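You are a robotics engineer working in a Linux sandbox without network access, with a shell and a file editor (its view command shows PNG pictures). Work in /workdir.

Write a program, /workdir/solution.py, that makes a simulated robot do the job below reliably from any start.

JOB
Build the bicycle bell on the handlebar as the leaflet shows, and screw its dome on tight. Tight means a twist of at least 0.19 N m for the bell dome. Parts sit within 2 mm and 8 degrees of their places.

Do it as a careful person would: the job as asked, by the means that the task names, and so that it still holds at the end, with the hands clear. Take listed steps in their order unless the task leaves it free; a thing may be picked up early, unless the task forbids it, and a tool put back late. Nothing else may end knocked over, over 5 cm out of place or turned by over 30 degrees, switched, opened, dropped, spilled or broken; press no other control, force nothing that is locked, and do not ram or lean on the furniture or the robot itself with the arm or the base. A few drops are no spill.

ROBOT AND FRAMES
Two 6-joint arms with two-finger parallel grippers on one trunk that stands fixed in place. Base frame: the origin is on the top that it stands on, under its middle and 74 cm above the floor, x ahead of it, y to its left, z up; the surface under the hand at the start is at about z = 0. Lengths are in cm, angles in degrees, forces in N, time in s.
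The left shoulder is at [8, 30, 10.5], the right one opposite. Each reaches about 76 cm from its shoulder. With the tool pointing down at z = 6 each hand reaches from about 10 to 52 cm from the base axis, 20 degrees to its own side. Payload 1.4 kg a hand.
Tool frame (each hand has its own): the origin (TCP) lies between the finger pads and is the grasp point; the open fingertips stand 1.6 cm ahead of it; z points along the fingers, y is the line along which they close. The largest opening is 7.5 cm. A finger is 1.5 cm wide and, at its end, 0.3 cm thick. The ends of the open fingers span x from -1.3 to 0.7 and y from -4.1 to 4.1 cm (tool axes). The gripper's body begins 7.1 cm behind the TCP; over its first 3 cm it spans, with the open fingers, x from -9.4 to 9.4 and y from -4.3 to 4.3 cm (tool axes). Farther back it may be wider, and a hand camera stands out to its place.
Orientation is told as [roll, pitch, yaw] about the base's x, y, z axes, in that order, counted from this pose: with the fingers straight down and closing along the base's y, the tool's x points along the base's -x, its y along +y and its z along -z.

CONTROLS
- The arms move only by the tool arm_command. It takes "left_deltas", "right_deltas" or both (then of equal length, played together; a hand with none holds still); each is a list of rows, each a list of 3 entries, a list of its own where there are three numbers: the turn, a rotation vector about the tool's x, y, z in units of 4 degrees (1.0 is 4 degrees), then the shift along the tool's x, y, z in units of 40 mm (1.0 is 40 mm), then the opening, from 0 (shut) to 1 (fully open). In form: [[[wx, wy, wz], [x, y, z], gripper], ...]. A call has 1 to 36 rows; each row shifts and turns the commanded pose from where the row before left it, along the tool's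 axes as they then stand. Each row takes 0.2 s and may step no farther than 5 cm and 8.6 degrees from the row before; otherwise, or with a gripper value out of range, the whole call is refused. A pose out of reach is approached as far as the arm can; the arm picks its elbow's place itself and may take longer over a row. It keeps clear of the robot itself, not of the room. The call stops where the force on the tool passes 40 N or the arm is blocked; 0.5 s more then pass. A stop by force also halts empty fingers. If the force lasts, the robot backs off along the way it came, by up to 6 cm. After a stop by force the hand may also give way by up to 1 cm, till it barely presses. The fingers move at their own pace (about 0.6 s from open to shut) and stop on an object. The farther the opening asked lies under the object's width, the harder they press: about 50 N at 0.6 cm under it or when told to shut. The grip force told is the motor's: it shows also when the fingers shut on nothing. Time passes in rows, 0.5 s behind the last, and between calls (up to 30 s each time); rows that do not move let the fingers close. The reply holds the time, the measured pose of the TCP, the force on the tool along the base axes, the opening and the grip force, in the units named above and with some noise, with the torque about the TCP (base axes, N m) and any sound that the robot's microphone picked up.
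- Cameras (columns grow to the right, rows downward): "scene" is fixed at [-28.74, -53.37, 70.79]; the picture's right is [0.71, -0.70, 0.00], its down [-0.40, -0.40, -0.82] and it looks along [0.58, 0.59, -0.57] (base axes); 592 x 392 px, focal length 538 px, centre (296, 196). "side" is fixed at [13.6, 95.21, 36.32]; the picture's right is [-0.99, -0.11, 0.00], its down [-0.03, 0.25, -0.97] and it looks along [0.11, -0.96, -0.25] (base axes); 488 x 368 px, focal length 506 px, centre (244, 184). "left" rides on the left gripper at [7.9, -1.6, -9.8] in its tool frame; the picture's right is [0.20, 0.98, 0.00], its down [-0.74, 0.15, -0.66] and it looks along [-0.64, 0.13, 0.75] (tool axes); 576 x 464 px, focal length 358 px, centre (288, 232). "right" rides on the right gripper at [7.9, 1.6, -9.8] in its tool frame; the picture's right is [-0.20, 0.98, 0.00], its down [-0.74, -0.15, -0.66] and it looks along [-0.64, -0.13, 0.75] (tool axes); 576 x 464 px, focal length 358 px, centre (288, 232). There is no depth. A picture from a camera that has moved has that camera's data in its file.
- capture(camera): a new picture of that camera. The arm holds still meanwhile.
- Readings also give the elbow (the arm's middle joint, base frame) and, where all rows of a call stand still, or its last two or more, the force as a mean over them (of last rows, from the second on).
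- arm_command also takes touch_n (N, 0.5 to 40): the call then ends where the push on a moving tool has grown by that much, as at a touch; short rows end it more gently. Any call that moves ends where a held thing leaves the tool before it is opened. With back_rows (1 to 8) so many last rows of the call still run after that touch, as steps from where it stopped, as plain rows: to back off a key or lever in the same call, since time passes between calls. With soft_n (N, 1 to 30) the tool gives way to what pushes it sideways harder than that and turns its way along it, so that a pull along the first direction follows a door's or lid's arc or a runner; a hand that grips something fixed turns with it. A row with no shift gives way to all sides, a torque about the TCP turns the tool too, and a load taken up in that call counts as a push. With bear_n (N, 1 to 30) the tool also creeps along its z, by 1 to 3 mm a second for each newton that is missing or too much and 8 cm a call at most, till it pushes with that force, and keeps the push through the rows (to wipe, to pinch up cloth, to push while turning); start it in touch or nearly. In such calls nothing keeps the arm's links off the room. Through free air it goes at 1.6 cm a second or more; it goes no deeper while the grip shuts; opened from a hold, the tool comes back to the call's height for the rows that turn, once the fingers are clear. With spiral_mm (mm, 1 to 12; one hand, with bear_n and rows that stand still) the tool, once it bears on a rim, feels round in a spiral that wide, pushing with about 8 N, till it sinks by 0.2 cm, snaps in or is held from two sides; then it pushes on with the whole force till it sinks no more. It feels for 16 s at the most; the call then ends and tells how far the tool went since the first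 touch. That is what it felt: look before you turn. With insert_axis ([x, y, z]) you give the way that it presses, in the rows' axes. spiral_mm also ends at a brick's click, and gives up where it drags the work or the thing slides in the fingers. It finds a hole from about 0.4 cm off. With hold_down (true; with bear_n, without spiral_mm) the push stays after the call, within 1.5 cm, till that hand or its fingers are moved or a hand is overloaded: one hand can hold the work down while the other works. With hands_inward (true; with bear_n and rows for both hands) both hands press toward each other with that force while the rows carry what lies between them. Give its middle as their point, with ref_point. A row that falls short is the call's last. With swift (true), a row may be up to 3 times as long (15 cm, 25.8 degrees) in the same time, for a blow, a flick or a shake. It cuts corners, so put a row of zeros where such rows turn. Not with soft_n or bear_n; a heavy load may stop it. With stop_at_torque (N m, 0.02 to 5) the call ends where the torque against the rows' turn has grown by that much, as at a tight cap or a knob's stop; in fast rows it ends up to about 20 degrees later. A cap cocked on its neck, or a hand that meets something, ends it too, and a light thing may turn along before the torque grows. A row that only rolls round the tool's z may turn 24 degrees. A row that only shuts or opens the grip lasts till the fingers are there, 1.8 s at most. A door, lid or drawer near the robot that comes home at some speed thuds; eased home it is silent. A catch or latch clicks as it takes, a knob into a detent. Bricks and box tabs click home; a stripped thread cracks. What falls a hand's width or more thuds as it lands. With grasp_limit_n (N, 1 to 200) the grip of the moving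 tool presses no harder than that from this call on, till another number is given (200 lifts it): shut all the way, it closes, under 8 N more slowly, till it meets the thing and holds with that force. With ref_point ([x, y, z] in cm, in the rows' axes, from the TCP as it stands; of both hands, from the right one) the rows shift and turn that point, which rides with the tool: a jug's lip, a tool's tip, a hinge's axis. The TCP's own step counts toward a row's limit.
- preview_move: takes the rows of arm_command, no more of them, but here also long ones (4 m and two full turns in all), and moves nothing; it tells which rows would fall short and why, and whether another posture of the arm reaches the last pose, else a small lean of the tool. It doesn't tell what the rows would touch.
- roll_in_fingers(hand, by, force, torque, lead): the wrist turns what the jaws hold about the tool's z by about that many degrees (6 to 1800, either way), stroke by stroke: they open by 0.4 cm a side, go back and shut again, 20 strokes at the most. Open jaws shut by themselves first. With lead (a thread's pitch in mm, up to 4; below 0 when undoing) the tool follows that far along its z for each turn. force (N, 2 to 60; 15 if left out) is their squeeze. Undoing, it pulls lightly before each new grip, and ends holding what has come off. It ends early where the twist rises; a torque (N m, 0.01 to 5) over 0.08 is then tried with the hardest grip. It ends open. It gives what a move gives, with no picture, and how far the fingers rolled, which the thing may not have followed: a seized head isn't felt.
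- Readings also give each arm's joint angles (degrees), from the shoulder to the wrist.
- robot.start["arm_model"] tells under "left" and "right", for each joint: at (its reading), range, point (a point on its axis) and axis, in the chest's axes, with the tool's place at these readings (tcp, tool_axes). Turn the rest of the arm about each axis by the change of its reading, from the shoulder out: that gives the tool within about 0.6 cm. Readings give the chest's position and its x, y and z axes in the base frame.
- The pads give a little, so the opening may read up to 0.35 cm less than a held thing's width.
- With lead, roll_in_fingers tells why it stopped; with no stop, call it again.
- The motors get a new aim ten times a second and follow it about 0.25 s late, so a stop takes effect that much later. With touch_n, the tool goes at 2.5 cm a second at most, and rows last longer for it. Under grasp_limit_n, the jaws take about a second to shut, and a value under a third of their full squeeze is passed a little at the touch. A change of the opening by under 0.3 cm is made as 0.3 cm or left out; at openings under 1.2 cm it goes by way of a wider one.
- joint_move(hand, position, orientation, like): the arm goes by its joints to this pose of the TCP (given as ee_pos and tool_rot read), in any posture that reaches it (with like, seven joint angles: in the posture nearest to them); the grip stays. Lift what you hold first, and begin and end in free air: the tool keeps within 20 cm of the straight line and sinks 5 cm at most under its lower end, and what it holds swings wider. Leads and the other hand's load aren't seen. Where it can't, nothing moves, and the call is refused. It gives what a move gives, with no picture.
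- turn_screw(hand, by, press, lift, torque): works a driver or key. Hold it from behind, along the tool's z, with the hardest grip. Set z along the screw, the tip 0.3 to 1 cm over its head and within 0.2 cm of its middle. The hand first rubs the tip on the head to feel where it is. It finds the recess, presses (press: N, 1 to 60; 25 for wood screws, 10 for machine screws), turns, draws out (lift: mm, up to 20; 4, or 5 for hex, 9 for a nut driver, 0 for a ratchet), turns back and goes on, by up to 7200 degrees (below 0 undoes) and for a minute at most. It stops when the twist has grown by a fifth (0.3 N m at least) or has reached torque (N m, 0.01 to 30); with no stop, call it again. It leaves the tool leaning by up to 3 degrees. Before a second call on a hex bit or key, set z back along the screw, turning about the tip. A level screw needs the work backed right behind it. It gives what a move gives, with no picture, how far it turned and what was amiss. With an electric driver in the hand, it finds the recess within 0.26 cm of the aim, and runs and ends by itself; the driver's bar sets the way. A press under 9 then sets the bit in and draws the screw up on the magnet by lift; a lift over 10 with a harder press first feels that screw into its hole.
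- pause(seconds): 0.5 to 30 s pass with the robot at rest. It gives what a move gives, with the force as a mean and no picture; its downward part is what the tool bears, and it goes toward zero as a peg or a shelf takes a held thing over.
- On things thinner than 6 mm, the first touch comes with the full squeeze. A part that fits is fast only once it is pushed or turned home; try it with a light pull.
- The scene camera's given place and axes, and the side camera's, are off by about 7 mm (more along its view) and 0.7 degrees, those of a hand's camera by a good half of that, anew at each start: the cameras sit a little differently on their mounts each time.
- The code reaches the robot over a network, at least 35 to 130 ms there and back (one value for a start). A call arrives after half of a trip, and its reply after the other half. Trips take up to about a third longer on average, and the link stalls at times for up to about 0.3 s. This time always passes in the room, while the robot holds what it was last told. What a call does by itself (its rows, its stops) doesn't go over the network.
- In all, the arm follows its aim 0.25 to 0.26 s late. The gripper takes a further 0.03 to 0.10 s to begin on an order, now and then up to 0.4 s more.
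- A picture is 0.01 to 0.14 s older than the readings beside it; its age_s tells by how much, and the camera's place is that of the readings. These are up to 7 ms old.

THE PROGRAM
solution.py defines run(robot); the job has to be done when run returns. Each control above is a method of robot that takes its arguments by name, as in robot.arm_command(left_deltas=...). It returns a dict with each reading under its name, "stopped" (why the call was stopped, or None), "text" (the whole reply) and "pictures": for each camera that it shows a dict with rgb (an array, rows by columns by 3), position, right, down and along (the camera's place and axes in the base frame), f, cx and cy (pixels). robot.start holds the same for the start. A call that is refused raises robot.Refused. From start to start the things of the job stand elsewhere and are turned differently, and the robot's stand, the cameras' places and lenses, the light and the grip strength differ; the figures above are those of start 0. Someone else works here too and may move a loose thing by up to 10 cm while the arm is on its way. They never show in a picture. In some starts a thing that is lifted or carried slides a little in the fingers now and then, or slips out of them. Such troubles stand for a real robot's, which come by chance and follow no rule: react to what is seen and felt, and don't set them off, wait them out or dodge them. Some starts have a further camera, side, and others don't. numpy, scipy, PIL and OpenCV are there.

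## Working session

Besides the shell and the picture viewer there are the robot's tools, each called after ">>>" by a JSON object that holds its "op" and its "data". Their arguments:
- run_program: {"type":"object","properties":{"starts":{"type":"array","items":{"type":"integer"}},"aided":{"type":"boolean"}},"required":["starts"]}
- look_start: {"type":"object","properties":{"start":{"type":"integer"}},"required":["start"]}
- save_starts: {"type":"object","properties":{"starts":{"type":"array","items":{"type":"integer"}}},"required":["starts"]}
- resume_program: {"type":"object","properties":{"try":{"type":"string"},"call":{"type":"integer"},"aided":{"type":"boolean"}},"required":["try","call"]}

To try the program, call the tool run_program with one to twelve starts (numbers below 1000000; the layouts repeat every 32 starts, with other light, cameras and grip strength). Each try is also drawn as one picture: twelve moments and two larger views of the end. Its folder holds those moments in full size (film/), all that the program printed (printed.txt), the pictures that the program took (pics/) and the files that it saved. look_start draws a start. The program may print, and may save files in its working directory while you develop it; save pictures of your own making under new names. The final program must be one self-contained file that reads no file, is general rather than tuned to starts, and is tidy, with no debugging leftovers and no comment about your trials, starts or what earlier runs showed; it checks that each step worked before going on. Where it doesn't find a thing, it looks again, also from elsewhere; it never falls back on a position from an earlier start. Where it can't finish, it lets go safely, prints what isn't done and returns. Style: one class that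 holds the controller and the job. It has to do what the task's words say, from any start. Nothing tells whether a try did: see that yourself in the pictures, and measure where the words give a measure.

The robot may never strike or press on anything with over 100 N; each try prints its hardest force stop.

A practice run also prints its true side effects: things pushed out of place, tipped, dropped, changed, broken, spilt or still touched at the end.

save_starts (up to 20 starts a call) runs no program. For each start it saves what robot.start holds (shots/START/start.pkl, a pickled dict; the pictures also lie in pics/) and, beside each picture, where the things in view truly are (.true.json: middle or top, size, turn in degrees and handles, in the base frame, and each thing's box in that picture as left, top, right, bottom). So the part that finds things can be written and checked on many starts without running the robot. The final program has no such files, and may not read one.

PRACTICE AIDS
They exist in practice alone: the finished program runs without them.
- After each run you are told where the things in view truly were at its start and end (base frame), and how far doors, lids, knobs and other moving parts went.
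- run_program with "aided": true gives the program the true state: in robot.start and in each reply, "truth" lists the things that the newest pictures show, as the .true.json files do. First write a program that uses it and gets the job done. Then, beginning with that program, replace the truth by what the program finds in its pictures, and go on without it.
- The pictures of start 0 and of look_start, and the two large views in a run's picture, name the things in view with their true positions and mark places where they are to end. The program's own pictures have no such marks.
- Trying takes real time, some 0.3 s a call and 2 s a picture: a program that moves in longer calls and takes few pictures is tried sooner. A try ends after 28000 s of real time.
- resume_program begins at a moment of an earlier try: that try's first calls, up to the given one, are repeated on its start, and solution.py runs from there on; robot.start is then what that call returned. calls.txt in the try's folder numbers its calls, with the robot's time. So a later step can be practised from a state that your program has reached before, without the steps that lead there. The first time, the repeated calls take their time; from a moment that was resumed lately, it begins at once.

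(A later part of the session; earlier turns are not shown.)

```bash
cd /workdir/dev; sed -n 1,520p p5_job.py
```

```text
# ------------------------------------------------------------------------------------------------ job

import sys; sys.path.insert(0, '/workdir/dev'); np.set_printoptions(linewidth=200, suppress=True, precision=2)  # dbg
HOVER = 3.5  # how high over a grasp or a seat the hand stops to look
PARKING = (17, -15, 14)  # the stance of an idle hand
OPEN_HAND, IDLE_ARM = finger_shape(WIDEST), shape(disc(9, 0, 40, 'plain', step=9))
APART = 6  # how far from the meeting a hand begins and ends a hand-over
ADRIFT = [.5, .5, 1, .5, .5, .5]  # how far a calibrated hand may still be turned and shifted
STEP = .22  # the length of a step when feeling downward
PULL = np.array([1, 1, 1, .25, .25, 0])  # how far the command is led aside meanwhile, at the most
TIGHT = .19  # N m; the twist is read with the wrist's friction in it, so it is taken to twice that


class Trouble(Exception):
    """A step didn't come off, and may be tried again."""


class Failure(Exception):
    """The job can't be finished."""


class BellBuilder:
    """Moves the two arms, keeps track of where things are, and builds the bell."""

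    def __init__(self, robot):
        self.robot = robot
        self.reading = robot.start
        self.arms = {hand: arm_model(robot.start, hand) for hand in HANDS}
        self.active = HANDS[0]
        self.places = {}
        self.last_known = dict.fromkeys(PARTS, np.eye(4))
        self.checked = set()
        self.sightings = []
        self.tried = []
        self.glimpses = []
        self.fixtures = shape(
            prism(oblong(150, 150), -5, 0, 'plain', step=50), disc(6.5, 0, 12, 'plain'), disc(3.5, 12, 90, 'plain'),
            *[disc(4.3, 0, 35, 'plain', arm.foot[:2]) for arm in self.arms.values()])
        self.table = None

    def say(self, *a): getattr(self.robot, 'say', print)(f'{self.reading["time_s"]:6.1f} #{getattr(self.robot, "n", 0)}', *[np.round(x, 2) if isinstance(x, (float, np.floating, np.ndarray)) else x for x in a])  # dbg
    # -- moving

    def joints(self, hand):
        return np.array(self.reading[hand + '_joint angles'])[JOINTS]

    def width(self, hand):
        return self.reading[hand + '_gripper_width']

    def holds(self, hand):
        """Tells whether something keeps the fingers from closing as far as they are told."""
        return self.width(hand) > self.arms[hand].opening + .2

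    def correction(self, hand, q):
        """From where the tool is read to where it truly is, at these joint readings."""
        arm = self.arms[hand]
        return arm.drift @ forward(arm, q + arm.offsets)[0] @ inv(forward(arm, q)[0])

    def tool(self, hand):
        return self.correction(hand, self.joints(hand)) @ read_tool(self.reading, hand)

    def rows(self, hand, path):
        arm = self.arms[hand]
        aims = inv(self.correction(hand, inverse(arm, path)[0] - arm.offsets)) @ path
        steps = twist(inv(np.concatenate([[read_tool(self.reading, hand)], aims[:-1]])) @ aims) / 4
        return [[step[:3].tolist(), step[3:].tolist(), arm.opening / WIDEST] for step in steps]

    def command(self, hand, rows, **options):
        self.active = hand
        try:
            self.reading = self.robot.arm_command(**{hand + '_deltas': rows}, **options)
        except self.robot.Refused as refusal:
            raise Trouble(f'a move was refused: {refusal}')
        return self.reading['stopped']

    def stay(self, hand, count=1, **options):
        return self.command(hand, [[[0, 0, 0], [0, 0, 0], self.arms[hand].opening / WIDEST]] * count, **options)

    def along(self, hand, path):
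        """How far along a path the hand is."""
        return norm(gap(path, self.tool(hand)) * [.3, .3, .3, 1, 1, 1], axis=1).argmin()

    def follow(self, hand, path, **options):
        """Moves through these poses, passing over those out of reach.

        A stop is a trouble, unless an option asks for it: then True is returned.
        """
        self.arms[hand].parked = False
        while len(path):
            way = np.r_[between(self.tool(hand), path[0], 4.), path[1:]]
            stopped = self.command(hand, self.rows(hand, way[:36]), **options)
            done = self.along(hand, way[:36]) + 2 if 'out of reach' in self.reading['text'] else 36
            if 'out of reach' in self.reading['text']: self.say('SHORT', done, len(way), self.joints(hand))  # dbg
            path = way[max(done, len(way) - len(path) + 1):]
            if self.arms[hand].held and not self.holds(hand):
                raise Trouble(f'the {self.arms[hand].held.name} has slipped out of the fingers')
            if stopped and options:
                return True
            if stopped or not options and norm(self.reading[hand + '_force']) > 15:
                raise Trouble(stopped or f'the {hand} hand has run into something')

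    def move(self, hand, goal, step=1.):
        self.follow(hand, between(self.tool(hand), goal, step))

    def draw_back(self, hand):
        tool = self.tool(hand)
        self.follow(hand, through([tool, drawn(tool, RISE), drawn(tool, HOVER)], .8))

    def settle(self, hand, goal, within=.05, tries=4):
        """Moves to a pose in free air, and makes up for what the soft joints leave."""
        for _ in range(tries):
            self.move(hand, goal, .6)
            miss = gap(goal, self.tool(hand))
            if norm(miss[3:5]) < within and abs(miss[5]) < 3 * within and norm(miss[:3]) < 1:
                break
            if norm(self.reading[hand + '_force']) > 6:
                raise Trouble(f'the {hand} hand is caught on something')

    def lower(self, hand, goal, past=0.):
        """Comes down onto a pose, or so far past it, in small steps; the joints stick if they have to reverse.

        Where the hand bears on something first, it eases off. Returns how high over the pose it got to.
        """
        pull, lag = np.zeros(6), 0
        while lag < 2:
            here = self.tool(hand)
            miss = gap(goal, here)
            if miss[5] > past - .05:
                self.say('lower free', miss)  # dbg
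                return -miss[5]
            step = np.clip(pull + miss / 2, -PULL, PULL) - pull
            pull, step[5] = pull + step, max(.6 * (miss[5] - past) - .04, -STEP)
            self.move(hand, nudged(here, step))
            sunk = (here - self.tool(hand))[2, 3]
            lag -= step[5] + sunk
            if sunk < .06 and self.reading[hand + '_force'][2] > 3.5:
                break
        here = self.tool(hand)
        self.say('lower bears', gap(goal, here), lag, self.reading[hand + '_force'][2])  # dbg
        self.move(hand, shifted(here, Z * np.clip(lag - .1, 0, .7)))
        return (here - goal)[2, 3]

    def grip(self, hand, opening, **options):
        self.arms[hand].opening = min(opening, WIDEST)
        self.stay(hand, **options)

    def placed(self, *but):
        return [(SHAPES[name], T) for name, T in self.places.items() if name not in but]

    def obstacles(self, hand, *but):
        """What a hand has to keep clear of; the other one will be parked, unless it holds a part."""
        other = partner(hand)
        beside = (whole_hand(self.tool(other), self.width(other)) if self.arms[other].held else
                  [(IDLE_ARM, pose(shift=carry(self.stance(other, *PARKING), Z * TIP)))])
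        return [(self.fixtures, np.eye(4)), *beside, *self.placed(*but)]

    def room(self, hand, tools, opening, *but, enough=3.):
        return hand_room(tools, opening, self.obstacles(hand, *but), enough)

    def can_hold(self, hand, place):
        """Tells whether the hand can bring its part to this place, as it holds it now."""
        arm = self.arms[hand]
        tool = place @ inv(arm.held.T)
        return inverse(arm, tool)[1] > 1 and self.room(hand, tool, arm.held.width + .15, enough=1) > -.25

    def raised(self, hand, T, height):
        """T lifted to this height, if lower, and leaning outward as far as the arm needs for that."""
        arm = self.arms[hand]
        outward = unit((T[:3, 3] - arm.foot) * [1, 1, 0])
        leans = np.outer(np.arange(0, 44, 4), np.cross(outward, Z))
        poses = nudged(T, np.c_[leans, np.tile(Z * max(height - T[2, 3], 0), (len(leans), 1))])
        q, spare = inverse(arm, poses)
        best = np.minimum(spare, 2).argmax()
        return (poses[best], q[best]) if spare[best] > -1 else (T, inverse(arm, T)[0])

    def route(self, hand, here, goal, back, height):
        """A way that keeps to this height, and leaves and nears low poses so far along the fingers."""
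        start, end = (backed(T, back * (T[2, 3] < 9)) for T in (here, goal))
        (a, q_a), (b, q_b) = self.raised(hand, start, height), self.raised(hand, end, height)
        way = forward(self.arms[hand], np.linspace(q_a, q_b, 41))[0]
        size = np.abs(twist(inv(way[:-1]) @ way[1:]))
        count = int(40 * max(norm(size[:, :3], axis=1).max() / 7, norm(size[:, 3:], axis=1).max() / 3.5)) + 1
        way = forward(self.arms[hand], np.linspace(q_a, q_b, count + 1)[1:])[0]
        return np.concatenate([through([here, start, a], 1.5), way, through([b, end, goal], 1.5)])

    def travel(self, hand, goal):
        """Goes to a pose in free air by the lowest way that keeps clear."""
        arm, routes = self.arms[hand], []
        arm.drift = np.eye(4)
        here = self.tool(hand)
        for back, height in product((0, 5), (0, 6, 9, 13, 16, 20)):
            path = self.route(hand, here, goal, back, height)
            probes = through([here, *path], 1.)
            room = self.room(hand, probes, max(arm.opening, self.width(hand)))
            if arm.held:
                load = carry(probes @ arm.held.T, SHAPES[arm.held.name].points[::15])
                room = np.minimum(room, clearance(load, self.obstacles(hand)))
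            from_end = np.minimum(*(norm(probes[:, :3, 3] - T[:3, 3], axis=1) * .3 + end
                                    for T, end in ((here, room[0]), (goal, room[-1]))))
            routes.append((np.minimum(room - np.minimum(from_end - .2, 2), 0).min(), -len(routes), path))
            if routes[-1][0] == 0:
                break
        if max(r[0] for r in routes) < -.5: self.say('tight route', np.array([r[0] for r in routes]), room.min())  # dbg
        self.follow(hand, max(routes)[2])

    def stance(self, hand, radius, bearing, height, lean=0, roll=0):
        """A tool pose told from the arm's foot; bearing and roll count toward the robot's middle."""
        foot = self.arms[hand].foot
        inward = -np.sign(foot[1])
        return (pose(Z * bearing * inward, foot) @ pose(-Y * lean, [radius, 0, height])
                @ pose(Z * roll * inward) @ DOWN)

    def park(self, hand):
        if not self.arms[hand].parked:
            self.travel(hand, self.stance(hand, *PARKING))
            self.arms[hand].parked = True

    def go(self, hand, goal):
        """Travels with one hand, the other being out of the way."""
        self.park(partner(hand))
        self.travel(hand, goal)

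    # -- looking

    def look(self, hand):
        pic = picture(self.robot.capture(camera=hand)['pictures'][hand], self.arms[hand].tinge)
        pic.hand, pic.q, pic.read = hand, self.joints(hand), read_tool(self.reading, hand)
        pic.fingers = finger_shape(self.width(hand))
        return self.repose(pic)

    def repose(self, pic):
        """Brings the place of a picture's camera up to date with the calibration."""
        pic.tool = self.correction(pic.hand, pic.q) @ pic.read
        pic.T, pic.screens = pic.tool @ self.arms[pic.hand].mount, [(pic.fingers, pic.tool)]
        return pic

    def sight(self, name, pic):
        """Tells whether a picture shows the bell, or the board, and keeps what it shows for the calibration."""
        spread = [3, 3, 10, 3, 3, 2]
        finds = [search(name, pic, blob, UPRIGHT, 0, spread) for blob in blobs(pic, name)[:2]]
        finds += [locate(SHAPES[name], self.places[name], pic, spread)] if name in self.places else []
        found = max(finds, key=merit, default=None)
        if not found or found.match < LOOKS[name].match or found.share < .3:
            return False
        doubt = 9 * inv(found.sureness + .01 * np.eye(6)) + np.diag(np.square([.3, .3, .3, .12, .12, .12]))
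        self.sightings.append(NS(name=name, hand=pic.hand, q=pic.q, merit=found.match * found.share,
                                 T=inv(self.correction(pic.hand, pic.q)) @ found.T,
                                 weight=np.linalg.cholesky(inv(doubt)).T))
        return True

    def calibrate(self):
        """Finds the joints' zero errors under which the bell and the board show level, and the bell at one place."""
        def misses(unknown):
            self.arms['left'].offsets, self.arms['right'].offsets = unknown[:6], unknown[6:12]
            self.places['bell'] = pose(Z * unknown[12], [*unknown[13:], TABLE_TO_FLOOR])
            out = [unknown[:12]]
            for seen in self.sightings:
                T = self.correction(seen.hand, seen.q) @ seen.T
                if seen.name == 'board':
                    self.places['board'] = pose(Z * heading(T[:3, 0]), T[:3, 3] * [1, 1, 0])
                miss = seen.weight @ gap(self.places[seen.name], T)
                out.append(miss / (1 + miss @ miss / 16) ** .4)
            return np.concatenate(out)

        self.sightings.sort(key=lambda seen: seen.merit)
        for bell in [seen.T for seen in self.sightings if seen.name == 'bell'][-1:]:
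            guess = np.r_[np.zeros(12), heading(bell[:3, 0]), bell[:2, 3]]
            misses(least_squares(misses, guess, xtol=1e-3, ftol=1e-3).x)

    def stand(self, name, spot):
        """The height of the part's stand on the board if it is at this spot, else 0."""
        if name not in STANDS or 'board' not in self.places:
            return 0
        return STANDS[name][2] * (norm(np.abs(carry(inv(self.places['board']), spot)[:2]) - STANDS[name][:2]) < 1.5)

    def floor(self, name, spot):
        """The height of what a part at this spot would lie on."""
        heights = np.arange(0, 2.2, .05)
        column = (spot * [1, 1, 0] + np.outer(heights, Z))[:, None]
        return heights[clearance(column, self.placed('leaflet', *PARTS)) < .02].max(initial=self.stand(name, spot))

    def grounded(self, name, T, way=Z):
        """T set straight if it is near a way that the part may lie, and moved along this way till it rests."""
        for rest in LOOKS[name].rests:
            up = T[:3, :3] @ lying(name, rest)[2, :3]
            if angle(up, Z) < 5:
                T = nudged(T, np.r_[np.degrees(np.cross(up, Z)), 0, 0, 0])
        points, way, stand = carry(T, SHAPES[name].points[::3]), way / way[2], self.stand(name, T[:3, 3])
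        if stand and T[2, 2] > .99:
            return shifted(T, way * (stand - points[:, 2].min()))
        rises, ground = np.arange(-1.2, 1, .02), [(self.fixtures, np.eye(4)), *self.placed(name, 'leaflet')]
        free = clearance(points + np.outer(rises, way)[:, None], ground, .1) > -.08
        return shifted(T, way * min(rises[1:][free[1:] & ~free[:-1]] + .07, key=abs, default=0))

    def spot(self, name, pic, rests=None, least=0.):
        """Looks for a loose part anywhere in a picture; returns its merit if that is over the least."""
        others, finds = self.placed(name, 'board'), []
        for blob in blobs(pic, name)[:6]:
            if not hidden([(self.fixtures, np.eye(4)), *others], pic.T[:3, 3], blob.spot[None] + Z * .3, .25)[0]:
                finds += [search(name, pic, blob, rest, self.floor(name, blob.spot), [4, 4, 15, 2, 2, .4], others)
                          for rest in rests or LOOKS[name].rests]
                best = max(finds, key=merit)
                self.glimpses.append(best)
                self.say('   rests', name, np.array([merit(f) for f in finds]), least)  # dbg
                if merit(best) > max(LOOKS[name].match, least):
                    self.places[name] = self.grounded(name, best.T, best.T[:3, 3] - pic.T[:3, 3])
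                    self.say('spotted', name, best.match, best.share, twist(best.T))  # dbg
                    return merit(best)

    def spot_astray(self, name, pic):
        """Looks for a part that lies anyhow on the bell's base."""
        middle, look = self.places['bell'][:3, 3] + Z * .7, LOOKS[name]
        patch = NS(pixel=project(pic, middle), scale=3 / look.span * pic.f / norm(middle - pic.T[:3, 3]))
        best = max((search(name, pic, patch, rest, TABLE_TO_FLOOR + rise, [15, 15, 15, 2, 2, .4], self.placed(name))
                    for rest in look.rests for rise in (0, .8)), key=merit)
        self.say('astray', name, best.match, best.share, twist(inv(self.places['bell']) @ best.T))  # dbg
        self.robot.show(pic, [(name, best.T), ('bell', self.places['bell'])], 'astray')  # dbg
        if merit(best) > look.match:
            self.places[name] = self.grounded(name, best.T, best.T[:3, 3] - pic.T[:3, 3])
            return True

    def in_view(self, hand, tool):
        """How well the hand's camera would show each point of the table from this pose."""
        lens = self.arms[hand].lens
        lens.T = tool @ self.arms[hand].mount
        shown = framed(lens, project(lens, self.table), 30)
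        shown[shown] = ~hidden([(OPEN_HAND, tool), *self.placed(*PARTS, 'board')], lens.T[:3, 3], self.table[shown], .8)
        return shown * np.minimum(26 / norm(self.table - lens.T[:3, 3], axis=1), 1) ** 3

    def near(self, place, distance):
        """How near each point of the table is to a place, from 1 down to 0."""
        return np.exp(-norm((self.table - place[:3, 3])[:, :2], axis=1) / distance)

    def repeats(self, tools):
        """How often a hand has been sent to each of these poses to look for a part or to take it."""
        misses = (np.abs(tools - T) for T in self.tried)
        return sum((norm(miss[..., :3, 3], axis=-1) < 1) & (miss[..., :3, :3] < .3).all((-1, -2)) for miss in misses)

    def find(self, names, doubt):
        """Looks about until these parts are spotted, first where the doubt about the table is greatest."""
        views = []
        for hand in HANDS * any(name not in self.places for name in names):
            tools = np.array([self.stance(hand, radius, bearing, height, lean, roll)
                              for (radius, height, lean), bearing, roll in product(
                                  ((19, 13, 0), (27, 12, 0), (35, 10, 0), (43, 11, 20), (50, 12, 35)),
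                                  range(-45, 91, 15), (-80, 0, 80))])
            tools = tools[(inverse(self.arms[hand], tools)[1] > 3) & (self.room(hand, tools, WIDEST) > 2)]
            views += [NS(hand=hand, tool=tool, shows=self.in_view(hand, tool) / (1 + self.repeats(tool)))
                      for tool in tools]
        for _ in range(30):
            if all(name in self.places for name in names):
                break
            views.sort(key=lambda view: view.shows @ doubt * (.6 if self.arms[view.hand].parked else 1))
            view = views.pop()
            self.tried.append(view.tool)
            self.arms[view.hand].opening = WIDEST
            self.go(view.hand, view.tool)
            pic, doubt = self.look(view.hand), doubt * (1 - .85 * view.shows)
            for name in names:
                if name not in self.places:
                    self.spot(name, pic)

    def survey(self):
        """Measures the cameras' and the joints' errors, and finds what the same pictures show."""
        pics, outlooks = [], []
        for turn, hand in product((0, -15, 10), HANDS):
            if sum(pic.shows_bell for pic in pics if pic.hand == hand) < 3:
                self.go(hand, self.stance(hand, 25, 0, 24, 55))
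                outlooks.append(self.look(hand))
                self.arms[hand].mount = camera_on_tool(outlooks[-1])
                for radius, bearing, roll in ((24, 30, 0), (26, 60, 0), (30, 55, -70), (30, 35, 70), (28, 40, 110)):
                    self.go(hand, self.stance(hand, radius, bearing + turn, 15, 0, roll))
                    pics.append(self.look(hand))
                    self.sight('board', pics[-1])
                    pics[-1].shows_bell = self.sight('bell', pics[-1])
                self.calibrate()
                for pic in pics:
                    pic.shows_bell = pic.shows_bell or self.sight('bell', self.repose(pic))
                self.calibrate()
        if 'bell' not in self.places:
            raise Failure('the base of the bell is not to be seen')
        bell, (across, along) = self.places['bell'], BENCH
        self.places['leaflet'] = find_leaflet(
            [picture(self.robot.start['pictures']['scene']), *map(self.repose, outlooks + pics)], bell)
        walls = ((across + 50, -49), (across + 50, 49), (0, along + 55), (0, -along - 55))
        self.fixtures = shape(self.fixtures,
                              *[prism(oblong(50, 50, at=at), -10, 90, 'plain', T=bell, step=50) for at in walls])
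        self.table = carry(bell, np.mgrid[-across:across:3, -along:along:3, -6:-5].reshape(3, -1).T)
        unseen = np.prod([1 - .85 * self.in_view(pic.hand, pic.tool) for pic in pics], 0) * self.near(bell, 25)
        self.find(['board'], unseen * self.near(bell @ pose(shift=Y * 25), 10))
        for name in PARTS:
            best = 0
            for pic in pics:
                if best < 1.25 * LOOKS[name].match:
                    best = self.spot(name, pic, least=best) or best
        self.find(PARTS, unseen)
        return True

    # -- planning

    def efforts(self, hand, name, poses, slacks):
        """How awkward each grasp is on a part in each of these poses and like yaws; the more so if it was tried.

        The joints' limits, the tilt, the room beside the fingers, and the camera's sight and room count.
        """
        part, arm = PARTS[name], self.arms[hand]
        tools = (poses[:, None] @ pose(np.outer(part.alike, Z)))[:, :, None] @ part.grasps.tools
        tilt, effort = angle(tools[..., :3, 2], -Z), np.full(tools.shape[:3], np.inf)
        for width in set(part.grasps.widths):
            k = (tilt < 45) & (part.grasps.widths == width) & (norm(tools[..., :3, 3] - arm.foot, axis=-1) < 60)
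            if k.any():
                hovers = shifted(tools[k], Z * HOVER), drawn(tools[k], HOVER)
                spare = inverse(arm, np.array([tools[k], *hovers]))[1].min(0)
                k[k], spare = spare > 3, spare[spare > 3] - 1.5
                places, way = poses[np.nonzero(k)[0]], np.array([tools[k], drawn(tools[k], RISE)])
                room = np.min([hand_room(inv(places) @ way, width + SLACK, [(SHAPES[name], np.eye(4))], 1.2),
                               *[self.room(hand, way, width + slack, name, enough=1.2) for slack in slacks]], (0, 1))
                eyes = [carry(drawn(tools[k], back), arm.mount[:3, 3]) for back in (1, HOVER)]
                blind = sum(hidden(self.placed(name), eye, places[:, :3, 3] + Z * .7, .2) for eye in eyes)
                effort[k] = (2 / spare + (tilt[k] / 35) ** 2 + np.exp(np.minimum(-room / .1, 20))
                             + 4 * blind * (places[:, 2, 3] < 4))
        repeats = self.repeats(tools)
        return effort * (1 + repeats) + repeats ** 2 / 2

    def rate(self, name, poses, *slacks):
        """The same for both hands and the best of the like yaws, and the part's poses in that yaw."""
        poses = np.array(poses)
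        effort = np.array([self.efforts(hand, name, poses, slacks) for hand in HANDS])
        return effort.min(2), poses[:, None] @ pose(np.multiply.outer(np.take(PARTS[name].alike, effort.argmin(2)), Z))

    def free_spots(self, name):
        """Free spots on the table: two that both hands reach, and one for each."""
        spots = np.mgrid[10:44:1.5, -40:40:1.5, 0:1].reshape(3, -1).T
        columns = spots[:, None] + np.outer((.5, 2, 5), Z)
        free = np.minimum(clearance(columns, self.placed(name), 12), norm(spots, axis=1) - 8)
        strain = [np.maximum(np.abs(norm(spots - arm.foot, axis=1) - 32) - 7, 0) for arm in self.arms.values()]
        chosen = []
        for needed in ((1, 1), (1, 1), (1, 0), (0, 1)):
            ease = np.sqrt(free.clip(0)) - .15 * (needed @ np.array(strain)) - .005 * np.abs(spots[:, 1])
            chosen.append(spots[ease.argmax()])
            free = free * (norm(spots - chosen[-1], axis=1) > 4)
        return chosen

    def resting_place(self, hand):
        """A free spot for the held part, which lies upright there if the grasp allows."""
        arm, name = self.arms[hand], self.arms[hand].held.name
        spins = pose(np.outer(PARTS[name].alike, Z))
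        lays = np.concatenate([lying(name, rest) @ spins for rest in LOOKS[name].rests])
        lay = lays[np.maximum(angle((lays @ inv(arm.held.T))[:, :3, 2], -Z), 38).argmin()]
        places = np.array([pose(Z * yaw, spot) @ lay for spot in self.free_spots(name) for yaw in range(0, 360, 15)])
        tools = places @ inv(arm.held.T)
        spare = np.minimum(inverse(arm, tools)[1], inverse(arm, shifted(tools, Z * HOVER))[1])
        room = self.room(hand, tools, arm.held.width + RELEASE, enough=1)
        return places[(np.minimum(spare, 12) + 20 * room + np.repeat((4, 4, 0, 0), len(places) // 4)).argmax()]

    def plan(self, name):
        """The first leg of the easiest way to the seat.

        The part may be put down to be taken anew, or handed over in the air to be turned upright.
        Returns None if there is no way.
        """
        part = PARTS[name]
        stops = [self.places[name], self.places['bell'] @ part.seat]
        ratings = [self.rate(name, stops[:1], SLACK), self.rate(name, stops[1:], 0, RELEASE)]
        for detour in (False, True):
            if detour:
                stops += [pose(Z * yaw, spot) for spot in self.free_spots(name)
                          for yaw in range(0, LOOKS[name].yaws, 30)]
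                ratings.append(self.rate(name, stops[2:], SLACK))
            effort, places = (np.concatenate(rated, 1) for rated in zip(*ratings))
            effort[:, 1, ~part.grasps.seats] = np.inf
            to_go = np.where(np.arange(len(stops)) == 1, 0, np.inf)
            for _ in range(3 * detour):
                to_go = np.minimum(to_go, 1 + (effort + (effort + to_go[:, None]).min(1, keepdims=True)).min((0, 2)))
            total = effort[:, :1] + effort + to_go[:, None]
            total[:, 0] = np.inf
            if total.min() < 2.5:
                break
        for h, g in zip(*np.unravel_index(effort[:, 0].argsort(axis=None)[:40], effort[:, 0].shape)):
            if effort[h, 0, g] + 5 < total.min():
                handing = takeovers(name, part.grasps.tools[g], part.grasps.widths[g])[2]
                total[h, 0, g] = effort[h, 0, g] + 5 + np.sort(handing)[:5].mean()
        if total.min() > 25:
            self.say('no plan', total.min(), effort[:, 0].min())  # dbg
            return None
        h, stop, g = np.unravel_index(total.argmin(), total.shape)
        self.say('plan', name, HANDS[h], 'stop', stop, 'total', total.min(), 'efforts', effort[h, 0, g], effort[h, stop, g], 'pick', twist(places[h, 0, g] @ part.grasps.tools[g] @ inv(DOWN)), 'put', twist(places[h, stop, g] @ part.grasps.tools[g] @ inv(DOWN)), 'w', part.grasps.widths[g])  # dbg
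        return NS(hand=HANDS[h], width=part.grasps.widths[g], grasp=part.grasps.tools[g], goal=places[h, stop, g],
                  taking=inv(stops[0]) @ places[h, 0, g] @ part.grasps.tools[g], effort=effort[h, 0, g],
                  hands_over=stop == 0, seats=stop == 1)

    def pinches(self, name):
        """Yields rough grasps that can draw a part into the open: the effort, hand, opening, pose and shift."""
        points = carry(self.places[name], SHAPES[name].points[::10])
        middle = np.r_[(points.min(0) + points.max(0))[:2] / 2, points[:, 2].min()]
        leans = pose(np.outer(np.linspace(-38, 38, 9), Y)) @ backed(DOWN, TIP)
        leans = shifted(leans, Z * (.1 - carry(leans, hull_points(0))[..., 2:].min(1)))
        leans = np.concatenate([shifted(leans, X * ahead) for ahead in np.arange(-3, 3.1, .5)])
        things = self.placed(name)
        for frame, hand, length in product(pose(np.outer(range(0, 360, 15), Z), middle), HANDS, (-7, -4, 4, 7)):
            arm, tools, shift = self.arms[hand], frame @ leans, frame[:3, 0] * length
            x, y, z = np.moveaxis(carry(inv(tools), points), -1, 0)
            caught = ((z < TIP) & (x < .5) & (x > np.interp(z, *FINGER[:, :2].T))).mean(1)
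            opening = min(2 * np.abs(y).max() + 1.5, WIDEST)
            if clearance(points + Z * .2 + np.outer(np.linspace(0, 1, 8), shift)[:, None], things).min() > 0:
                ways = shifted(tools, np.outer((0, .5, 1), shift)[:, None] + Z * .3)
                ways = np.r_[ways, [drawn(ways[-1], back) for back in (RISE, HOVER)]]
                effort = np.where(caught > .04, .15 / (caught + 1e-3) + self.repeats(tools), np.inf)
                for step, width in ((0, 1), *product(range(len(ways)), [opening])):
                    k = effort < 60
                    effort[k] += np.exp(np.minimum(-self.room(hand, ways[step, k], width, name, enough=1) / .1, 20))
                k = effort < 60
                if k.any():
                    effort[k] += 2 / inverse(arm, ways[:, k])[1].min(0).clip(.01) + (angle(tools[k, :3, 2], -Z) / 50) ** 2
                    cramped = 6 - clearance(middle + shift + np.outer((0, 5), Z), things, 6)
                    strain = np.abs(norm(middle + shift - arm.foot) - 28) / 20
                    yield effort.min() + cramped / 2 + strain, hand, opening, tools[effort.argmin()], shift
```

```bash
cd /workdir/dev; sed -n 521,900p p5_job.py
```

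```text
    def meeting_efforts(self, giver, places, grasps):
        """How awkward it is to hand the held part over in these poses, to these grasps."""
        tools = {giver: places @ inv(self.arms[giver].held.T), partner(giver): places @ grasps}
        from_bell = norm(places[:, :2, 3] - self.places['bell'][:2, 3], axis=1)
        effort = places[:, 2, 3] / 8 + 2 * ramp(from_bell, 9, 3)
        for hand, T in tools.items():
            effort[(T[:, 2, 2] > .2) | (angle(T[:, :3, 2], places[:, :3, 3] - self.arms[hand].foot) > 110)] = np.inf
        for (hand, T), back in product(tools.items(), (0, APART)):
            free = effort < 1e4
            effort[free] += np.exp((6 - inverse(self.arms[hand], backed(T[free], back))[1]) / 6)
        for (hand, T), back in product(tools.items(), (0, APART)):
            free = effort < 1e4
            room = hand_room(backed(T[free], back), 4, [(self.fixtures, np.eye(4)), *self.placed()])
            effort[free] += np.exp(np.minimum((1.5 - room) / .5, 20))
        return effort

    def meeting(self, giver):
        """Where the other hand can take the held part over: its pose in the air, the grasp and the width."""
        held, dice = self.arms[giver].held, np.random.default_rng(0)
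        grasps, widths, handing = takeovers(held.name, inv(held.T), held.width)
        giving, points = [(finger_shape(held.width), inv(held.T))], SHAPES[held.name].points[::20]
        handing += [3 * hidden(giving, eye[:3, 3], points, 0).mean() for eye in grasps @ self.arms[partner(giver)].mount]
        k = dice.choice(np.flatnonzero(handing < handing.min() + .7), 20000)
        places = pose(Rotation.from_quat(dice.normal(size=(len(k), 4))).as_rotvec(degrees=True),
                      dice.uniform((14, -20, 5), (42, 20, 24), (len(k), 3)))
        for spread in (3, 2, 1, 0):
            effort = handing[k] + self.meeting_efforts(giver, places, grasps[k])
            best = np.repeat(effort.argsort()[:20], 40)
            k, places = k[best], nudged(places[best], spread * dice.normal(0, (5, 5, 5, 1, 1, 1), (len(best), 6)))
        self.say('meeting', effort.min(), handing[k[0]], places[0, :3, 3], *[(T[:3, 2].round(1), T[:3, 0].round(1)) for T in (places[0] @ inv(held.T), places[0] @ grasps[k[0]])], widths[k[0]])  # dbg
        if effort.min() > 100:
            raise Trouble(f'the {held.name} cannot be handed over')
        return places[0], grasps[k[0]], widths[k[0]]

    # -- handling

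    def correct(self, pic, seen, known):
        """Takes the difference between where a thing is seen and where it is for the hand's error in this posture."""
        arm = self.arms[pic.hand]
        arm.drift = known @ inv(seen) @ arm.drift
        self.repose(pic)

    def anchor(self, name, pic, spread):
        """Corrects the hand's place by the bell or the board, if the picture shows enough of it for so great a change."""
        held, known = self.arms[pic.hand].held, self.places[name]
        screens = self.placed('bell', 'board', 'leaflet') + ([(SHAPES[held.name], pic.tool @ held.T)] if held else [])
        found = locate(SHAPES[name], known, pic, spread, screens)
        self.say('anchor', name, found.match, found.share, gap(found.T, known))  # dbg
        if found.match > LOOKS[name].match * np.clip(norm((found.T - known)[:3, 3]), .35, 1) and found.share > .15:
            self.correct(pic, found.T, known)
            return True

    def view_near(self, hand, place):
        """Takes a picture, and corrects the hand's place by the board and the bell where they are near a place."""
        pic, spread = self.look(hand), [.05, .05, .7, .5, .5, .1]
        for name in ('board', 'bell'):
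            known = self.places.get(name)
            if known is not None and clearance(place[None, :3, 3], [(SHAPES[name], known)], 6) < 6:
                if not self.anchor(name, pic, spread) and name == 'board':  # it may have been moved
                    del self.places[name]
                    self.spot(name, pic)
                    self.places.setdefault(name, known)
        return pic

    def check_hold(self, pic):
        """Measures how the part sits in the fingers, and tells whether it is to be seen there.

        How deep it sits is known better by touch than by a picture.
        """
        held, axes = self.arms[pic.hand].held, pic.tool[:3, :3]
        body, before, screens = in_hand(SHAPES[held.name]), pic.tool @ held.T, self.placed('leaflet', 'board')
        is_dome, loose = held.name == 'dome', [3, 8, 5, .3, .04, .015]
        tight = [.1, .3, .1, .1, .03, .01] if is_dome else [.5, 1, 2, .1, .03, .01]
        found = measure(body, pic, before, tight, loose, screens, axes)
        if is_dome:  # it is held deep enough to slide down without falling
            slid = max((measure(body, pic, shifted(before, -Z * drop), tight, loose, screens, axes)
                        for drop in (.2, .4, .6, .8)), key=lambda found: found.match)
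            found = slid if slid.match > found.match + .12 else found
        self.say('hold', held.name, found.note[:2], gap(inv(pic.tool) @ found.T, held.T), self.robot.true(held.name, found.T, pic))  # dbg
        if found.match < .6 * LOOKS[held.name].match:
            tip = carry(pic.tool, Z * TIP)
            starts = [pose(axis * turn, tip) @ shifted(before, -tip)
                      for axis in (axes[:, 1], before[:3, 2]) for turn in range(-48, 49, 12)]
            moved = max((fit(body, slide(body, T, pic, 20, screens)[1], pic, [3, 10, 10, .5, .05, .04], WIDE[2:],
                             screens, T, axes) for T in starts), key=lambda found: found.match)
            self.say('moved?', moved.match, gap(inv(pic.tool) @ moved.T, held.T))  # dbg
            found = moved if moved.match > found.match + .12 else found
        self.robot.show(pic, [(held.name, found.T), ('bell', self.places['bell'])], 'hold')  # dbg
        held.T = inv(pic.tool) @ found.T
        return found.match > .4 * LOOKS[held.name].match

    def drag(self, name, bearable):
        """Pinches a part anyhow and draws it along the table into the open, if that takes a bearable effort."""
        effort, hand, opening, tool, shift = min(self.pinches(name), key=lambda way: way[0], default=[np.inf] * 5)
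        self.say('drag', name, effort, bearable, hand, opening, shift, twist(tool @ inv(DOWN)) if effort < 99 else '')  # dbg
        if effort < bearable:
            self.tried.append(tool)
            self.arms[hand].opening, outside = opening, shifted(tool, shift + Z * .3)
            self.go(hand, drawn(outside, HOVER))
            self.view_near(hand, tool)
            self.follow(hand, through([self.tool(hand), drawn(outside, RISE), outside, shifted(tool, Z * .3)], .7))
            self.lower(hand, tool, .6)
            self.robot.capture(camera=hand)  # dbg
            self.grip(hand, 0, grasp_limit_n=7)
            self.say('dragging', self.width(hand), gap(tool, self.tool(hand)))  # dbg
            self.places[name] = shifted(self.places[name], shift)
            self.move(hand, shifted(self.tool(hand), shift + Z * .2), .5)
            self.grip(hand, opening)
            return True

    def close_in(self, name):
        """Brings an open hand over a part, following it if it isn't where it was. Returns the leg of its way."""
        for _ in range(6):
            leg, before = self.plan(name), self.places[name]
            effort = leg.effort if leg else 60
            if effort > 4 and self.drag(name, effort) or not leg:
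                raise Trouble(f'the {name} lay out of easy reach')
            self.tried.append(before @ leg.taking)
            self.arms[leg.hand].opening = opening = min(leg.width + SLACK, WIDEST)
            self.go(leg.hand, drawn(before @ leg.taking, HOVER))
            pic = self.view_near(leg.hand, before)
            found = measure(SHAPES[name], pic, before, [1, 1, 10, 1, 1, .1], [8, 8, 10, 1, 1, .4],
                            self.placed(name, 'board'))
            self.say('hover', name, found.note, found.share, gap(found.T, before))  # dbg
            self.robot.show(pic, [(name, found.T)], 'hover')  # dbg
            others = [rest for rest in LOOKS[name].rests if angle(lying(name, rest)[2, :3], found.T[2, :3]) > 20]
            if self.spot(name, pic, others if found.match > .8 * LOOKS[name].match else None, merit(found) + .03):
                continue
            if found.match < .6 * LOOKS[name].match:
                raise Trouble(f'the {name} is no longer where it was')
            self.places[name] = place = self.grounded(name, found.T)
            self.correct(pic, pose(shift=found.T[:3, 3]), pose(shift=place[:3, 3]))
            room, planned = self.room(leg.hand, np.array([place, before]) @ leg.taking, opening, name)
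            miss = gap(place, before)
            if norm(miss[:3]) < 10 and norm(miss[3:]) < 1.5 and room > min(planned, 0) - .1:
                return leg
        raise Trouble(f'the {name} could not be measured')

    def feel_height(self, hand, tool):
        """Learns the hand's true height by touching the nearest flat and free spot with the open fingertips.

        A large error is believed only when a touch at another spot bears it out.
        """
        arm, width, errors = self.arms[hand], self.width(hand), []
        lowest, hover = min(carry(tool, hull_points(width)), key=lambda point: point[2]), drawn(tool, HOVER)
        asides = np.mgrid[-5:5.1:.5, -5:5.1:.5, 0:1].reshape(3, -1).T
        shifts = np.concatenate([asides + Z * (level - lowest[2]) for level in (0, BOARD_TOP)])
        ground = [(self.fixtures, np.eye(4)), *self.placed('bell', 'leaflet', *PARTS)]
        shifts = shifts[(clearance((lowest + shifts - Z * .5)[:, None], ground) < -.45) & (shifts[:, 2] > -2.5)
                        & (inverse(arm, shifted(hover, shifts * [1, 1, 0]))[1] > 2)
                        & (self.room(hand, shifted(tool, shifts + Z * .5), width, enough=1.2) > .2)]
        while len(shifts) and len(errors) < 3:
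            shift = min(shifts, key=norm)
            way = [hover, shifted(hover, shift * [1, 1, 0]), drawn(shifted(tool, shift), RISE)]
            is_free = self.room(hand, through(way, .5), width, enough=1.2).min() > .2
            shifts = shifts[norm(shifts - shift, axis=1) > 2.5 * is_free]
            if is_free:
                self.follow(hand, through(way, .7))
                error = -self.lower(hand, shifted(tool, shift), .9)
                self.say('touch', shift, error, 'drift', twist(arm.drift))  # dbg
                is_right = abs(error) < .4 or abs(error) < .8 and any(abs(error - other) < .15 for other in errors)
                arm.drift = shifted(arm.drift, Z * error * is_right)
                if norm(shift[:2]) or not is_right:
                    self.follow(hand, through([self.tool(hand), *way[::-1]], .8))
                if is_right:
                    return
                errors.append(error)
        self.say('no touch')  # dbg

    def pinch(self, hand, width):
        """Shuts the fingers, and tells whether they have met something of this width."""
        self.grip(hand, max(width - .9, 0), grasp_limit_n=200)
        self.say('grip', self.width(hand), self.reading[hand + '_finger_force'])  # dbg
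        return abs(self.width(hand) + .15 - width) < .3

    def take(self, name, leg):
        """Comes down round a part and shuts the fingers on it."""
        hand, tool = leg.hand, self.places[name] @ leg.taking
        self.move(hand, shifted(tool, Z * .6))
        if norm(gap(tool, self.tool(hand))[3:5]) > .6:
            raise Trouble(f'the hand does not get to the {name}')
        if self.lower(hand, tool) > .3:
            raise Trouble(f'a finger has come down on something by the {name}')
        if not self.pinch(hand, leg.width):
            raise Trouble(f'the fingers missed the {name}')
        off = twist(inv(self.tool(hand)) @ tool) * [0, 1, 0, 1, 0, 1]
        self.say('off', off)  # dbg
        self.arms[hand].held = NS(name=name, width=self.width(hand), T=pose(off[:3], off[3:]) @ inv(leg.grasp))
        del self.places[name]

    def pick(self, name):
        """Takes a part up, and returns the leg of its way that the grasp is meant for."""
        leg = self.close_in(name)
        hand, before = leg.hand, self.places[name]
        self.feel_height(hand, before @ leg.taking)
        self.move(hand, drawn(before @ leg.taking, 1.3), .5)
        pic = self.look(hand)
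        found = measure(in_hand(SHAPES[name]), pic, before, [.5, .5, 5, .5, .5, .01], [8, 8, 5, .5, .5, .02],
                        self.placed(name, 'board'))
        self.say('close', name, found.note[:2], found.share, gap(found.T, before))  # dbg
        self.robot.show(pic, [(name, found.T)], 'close'); self.say('true', self.robot.true(name, found.T, pic))  # dbg
        if found.match < .7 * LOOKS[name].match:
            raise Trouble(f'the {name} is not between the fingers')
        self.places[name] = found.T
        self.take(name, leg)
        self.draw_back(hand)
        return leg

    def over_bell(self, T):
        return norm((T - self.places['bell'])[:2, 3]) < 5 and T[2, 3] > TABLE_TO_FLOOR - 1

    def find_again(self, name):
        """Looks for a missing part, first where it was last known to be. At worst, the best glimpse is followed up."""
        bell, self.glimpses = self.places['bell'], []
        if not self.over_bell(self.last_known[name]):
            self.find([name], .02 + self.near(self.last_known[name], 7))
        if name not in self.places:
            self.places[name] = bell @ PARTS[name].seat
            try:
                is_found = any(self.inspect(name, pic) or self.spot(name, pic) or self.spot_astray(name, pic)
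                               for pic in self.views_of(name))
            except Trouble:
                is_found = False
            if not is_found:
                del self.places[name]
                self.find([name], .02 + self.near(bell, 7))
        if name not in self.places:
            if max(map(merit, self.glimpses), default=0) < .6 * LOOKS[name].match:
                raise Failure(f'the {name} is nowhere to be seen')
            self.places[name] = self.grounded(name, max(self.glimpses, key=merit).T)
            self.say('glimpse', name, max(map(merit, self.glimpses)), twist(self.places[name]))  # dbg

    def let_go(self, hand):
        """Opens the fingers as far as there is room for, so that they don't drag the part along, and draws back."""
        arm, tool = self.arms[hand], self.tool(hand)
        openings = self.width(hand) + .15 + np.linspace(3 * RELEASE, RELEASE, 5)
        room = np.array([self.room(hand, tool, opening, enough=1) for opening in openings])
        self.places[arm.held.name], arm.held = tool @ arm.held.T, None
        self.grip(hand, openings[np.argmax(room > min(room[-1], .15) - .01)])
        self.say('release', arm.opening - openings[-1], room)  # dbg
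        self.draw_back(hand)

    def put_down(self, hand, place):
        """Lays the held part at this place on the table."""
        held = self.arms[hand].held
        goal = place @ inv(held.T)
        self.go(hand, shifted(goal, Z * HOVER))
        self.check_hold(self.look(hand))
        if self.can_hold(hand, place):
            goal = place @ inv(held.T)
        goal = shifted(goal, -Z * carry(goal @ held.T, SHAPES[held.name].corners)[:, 2].min())
        self.move(hand, shifted(goal, Z * .8))
        self.lower(hand, goal, 1.)
        self.let_go(hand)
        self.places[held.name] = self.grounded(held.name, self.places[held.name])

    def view_partner(self, hand):
        """Corrects the hand's place by a picture of the other hand and of the part that it holds."""
        pic, other = self.look(hand), partner(hand)
        held, tool = self.arms[other].held, self.tool(other)
        body, fingers = in_hand(SHAPES[held.name]), finger_shape(self.width(other), inv(held.T))
        both, place = shape(body, fingers), tool @ held.T
        starts = [place, slide(both, place, pic, 36)[1], slide(body, place, pic, 36, [(fingers, place)])[1]]
        found = max((fit(both, T, pic, [1, 1, 1, .4, .4, .4], reaches, (), place)
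                     for T in starts for reaches in (NARROW, WIDE)), key=lambda found: found.match)
        self.say('partner', found.match, found.share, gap(found.T, place))  # dbg
        if found.match > .25:
            self.correct(pic, found.T, place)
        found = measure(body, pic, place, [1, 1, 1, .05, .05, .05], [3, 3, 3, .2, .2, .2], [(fingers, place)])
        self.say('offered', found.note[:2], found.share, gap(found.T, place))  # dbg
        self.robot.show(pic, [(held.name, found.T), (fingers, place)], 'offered')  # dbg
        if found.match > .7 * LOOKS[held.name].match:
            self.correct(pic, found.T, place)

    def hand_over(self, giver):
        """Passes the held part to the other hand, which lays it down upright."""
        taker, held = partner(giver), self.arms[giver].held
        self.check_hold(self.look(giver))
        place, grasp, width = self.meeting(giver)
        self.go(giver, place @ inv(held.T))
        self.check_hold(self.look(giver))
        place = self.tool(giver) @ held.T
        self.arms[taker].opening = min(width + SLACK, WIDEST)
        self.travel(taker, backed(place @ grasp, APART))
        for back in (HOVER, 1.8):
            self.settle(taker, backed(place @ grasp, back), .1, 2)
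            self.view_partner(taker)
        self.robot.snapshot(self)  # dbg
        for back in (0, -.3):
            self.settle(taker, backed(place @ grasp, back), .1, 3)
            self.robot.capture(camera=taker)  # dbg
            if self.pinch(taker, width):
                break
            self.grip(taker, width + SLACK)
        else:
            raise Trouble(f'the other hand missed the {held.name}')
        taken = NS(name=held.name, width=self.width(taker), T=inv(self.tool(taker)) @ self.tool(giver) @ held.T)
        self.arms[taker].held, self.arms[giver].held = taken, None
        self.grip(giver, held.width + .15 + RELEASE)
        self.move(giver, backed(self.tool(giver), APART), .7)
        if not self.holds(taker):
            raise Trouble(f'the {held.name} fell as it was handed over')
        self.put_down(taker, self.resting_place(taker))

    def miss(self, hand, goal):
        """The step that takes the held part to a pose on the bell, in the bell's frame."""
        return gap(goal, inv(self.places['bell']) @ self.tool(hand) @ self.arms[hand].held.T)

    def view_bell(self, hand):
        """Corrects the hand's place by a picture of the bell, and the hold on a part with it."""
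        pic, held = self.look(hand), self.arms[hand].held
        hides_depth = held and held.name == 'dome' and -self.miss(hand, np.eye(4))[5] < POST_TOP - .3
        if not self.anchor('bell', pic, [.1, .1, .5, .3, .3, .005] if hides_depth else ADRIFT):
            raise Trouble('the base of the bell is not to be seen')
        if held and not self.check_hold(pic):
            raise Trouble(f'the {held.name} is not to be seen in the fingers')
        return pic

    def line_up(self, hand, seat, height, within):
        """Brings the held part over its seat by sight, its underside at this height over the bell's floor."""
        held, over = self.arms[hand].held, shifted(seat, Z * (height - seat[2, 3]))
        for _ in range(4):
            if not self.can_hold(hand, self.places['bell'] @ seat):
                raise Trouble(f'the {held.name} has turned too far in the fingers')
            self.settle(hand, self.places['bell'] @ over @ inv(held.T), within * .7)
            self.view_bell(hand)
            miss = self.miss(hand, over)
            self.say('line up', height, miss)  # dbg
            if norm(miss[3:5]) < within and norm(miss[:3]) < 2:
                return
        if norm(miss[3:5]) > within + .25 or norm(miss[:3]) > 5:
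            raise Trouble(f'the {held.name} could not be lined up')

    def on_pin(self, hand, seat):
        """Tells whether the held part has gone onto its pin.

        If it stands on the pin's top instead, its height there tells how far off its distance from the camera is.
        """
        pic, held = self.view_bell(hand), self.arms[hand].held
        miss, length = self.miss(hand, seat), PARTS[held.name].entry - seat[2, 3]
        sunk = length + miss[5]
        self.say('home?', miss)  # dbg
        if sunk > min(length / 2, .42):
            return miss[5] < .4 and norm(miss[3:5]) < .35
        ray = (pic.tool @ held.T - pic.T)[:3, 3]
        held.T = inv(pic.tool) @ shifted(pic.tool @ held.T, ray * np.clip(sunk, -.5, .5) / ray[2])
        return False

    def come_over(self, hand, seat):
        """Brings the held part down beside the post, till it is just over its pin."""
        held, bell = self.arms[hand].held, self.places['bell']
        wide = shifted(seat, .4 * unit(seat[:3, 3] * [1, 1, 0]))
        self.go(hand, bell @ shifted(wide, Z * HOVER) @ inv(held.T))
        self.line_up(hand, wide, POST_TOP + .6, .2)
        self.move(hand, bell @ shifted(wide, Z * (PARTS[held.name].entry + .6 - seat[2, 3])) @ inv(held.T), .5)

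    def come_down(self, hand, seat):
        """Lines the held part up with its pin and lowers it till it bears. Returns its height over the seat."""
        held = self.arms[hand].held
        self.line_up(hand, seat, PARTS[held.name].entry + .45, .07)
        self.robot.snapshot(self)  # dbg
        return self.lower(hand, self.places['bell'] @ seat @ inv(held.T), .5)

    def inspect(self, name, pic, *absent):
        """Measures how a part sits on its pin. Returns its turn and its height from the seat, or None if unseen."""
        part, screens = PARTS[name], self.placed(name, *absent)
        if name == 'dome' and any(self.inspect(under, pic, name) for under in ('bridge', 'striker')):
            return None
        seats = self.places['bell'] @ part.seat @ pose(np.outer(part.alike, Z))
        seat = seats[norm(gap(seats, self.places[name])[:, :3], axis=1).argmin()]
        yaws = range(-80, 81, 20) if name in TURNING else (0,)
        starts = [shifted(seat, Z * height) @ pose(Z * yaw)
                  for height in np.arange(0, part.entry - part.seat[2, 3], .4) for yaw in yaws]
        found = max((fit(in_hand(SHAPES[name]), T, pic, [2, 2, 10, .02, .02, .15], WIDE[1:], screens) for T in starts),
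                    key=lambda found: found.match * min(found.share, .2))
        off = gap(found.T, seat)
        self.say('inspect', name, found.match, found.share, off)  # dbg
        self.robot.show(pic, [(name, found.T), ('bell', self.places['bell'])], 'seated')  # dbg
        is_possible = norm(off[3:5]) < .2 and (name == 'dome' or off[5] > -.25) and (name in TURNING or abs(off[2]) < 4)
        if found.match > part.match and found.share > .15 and is_possible:
```

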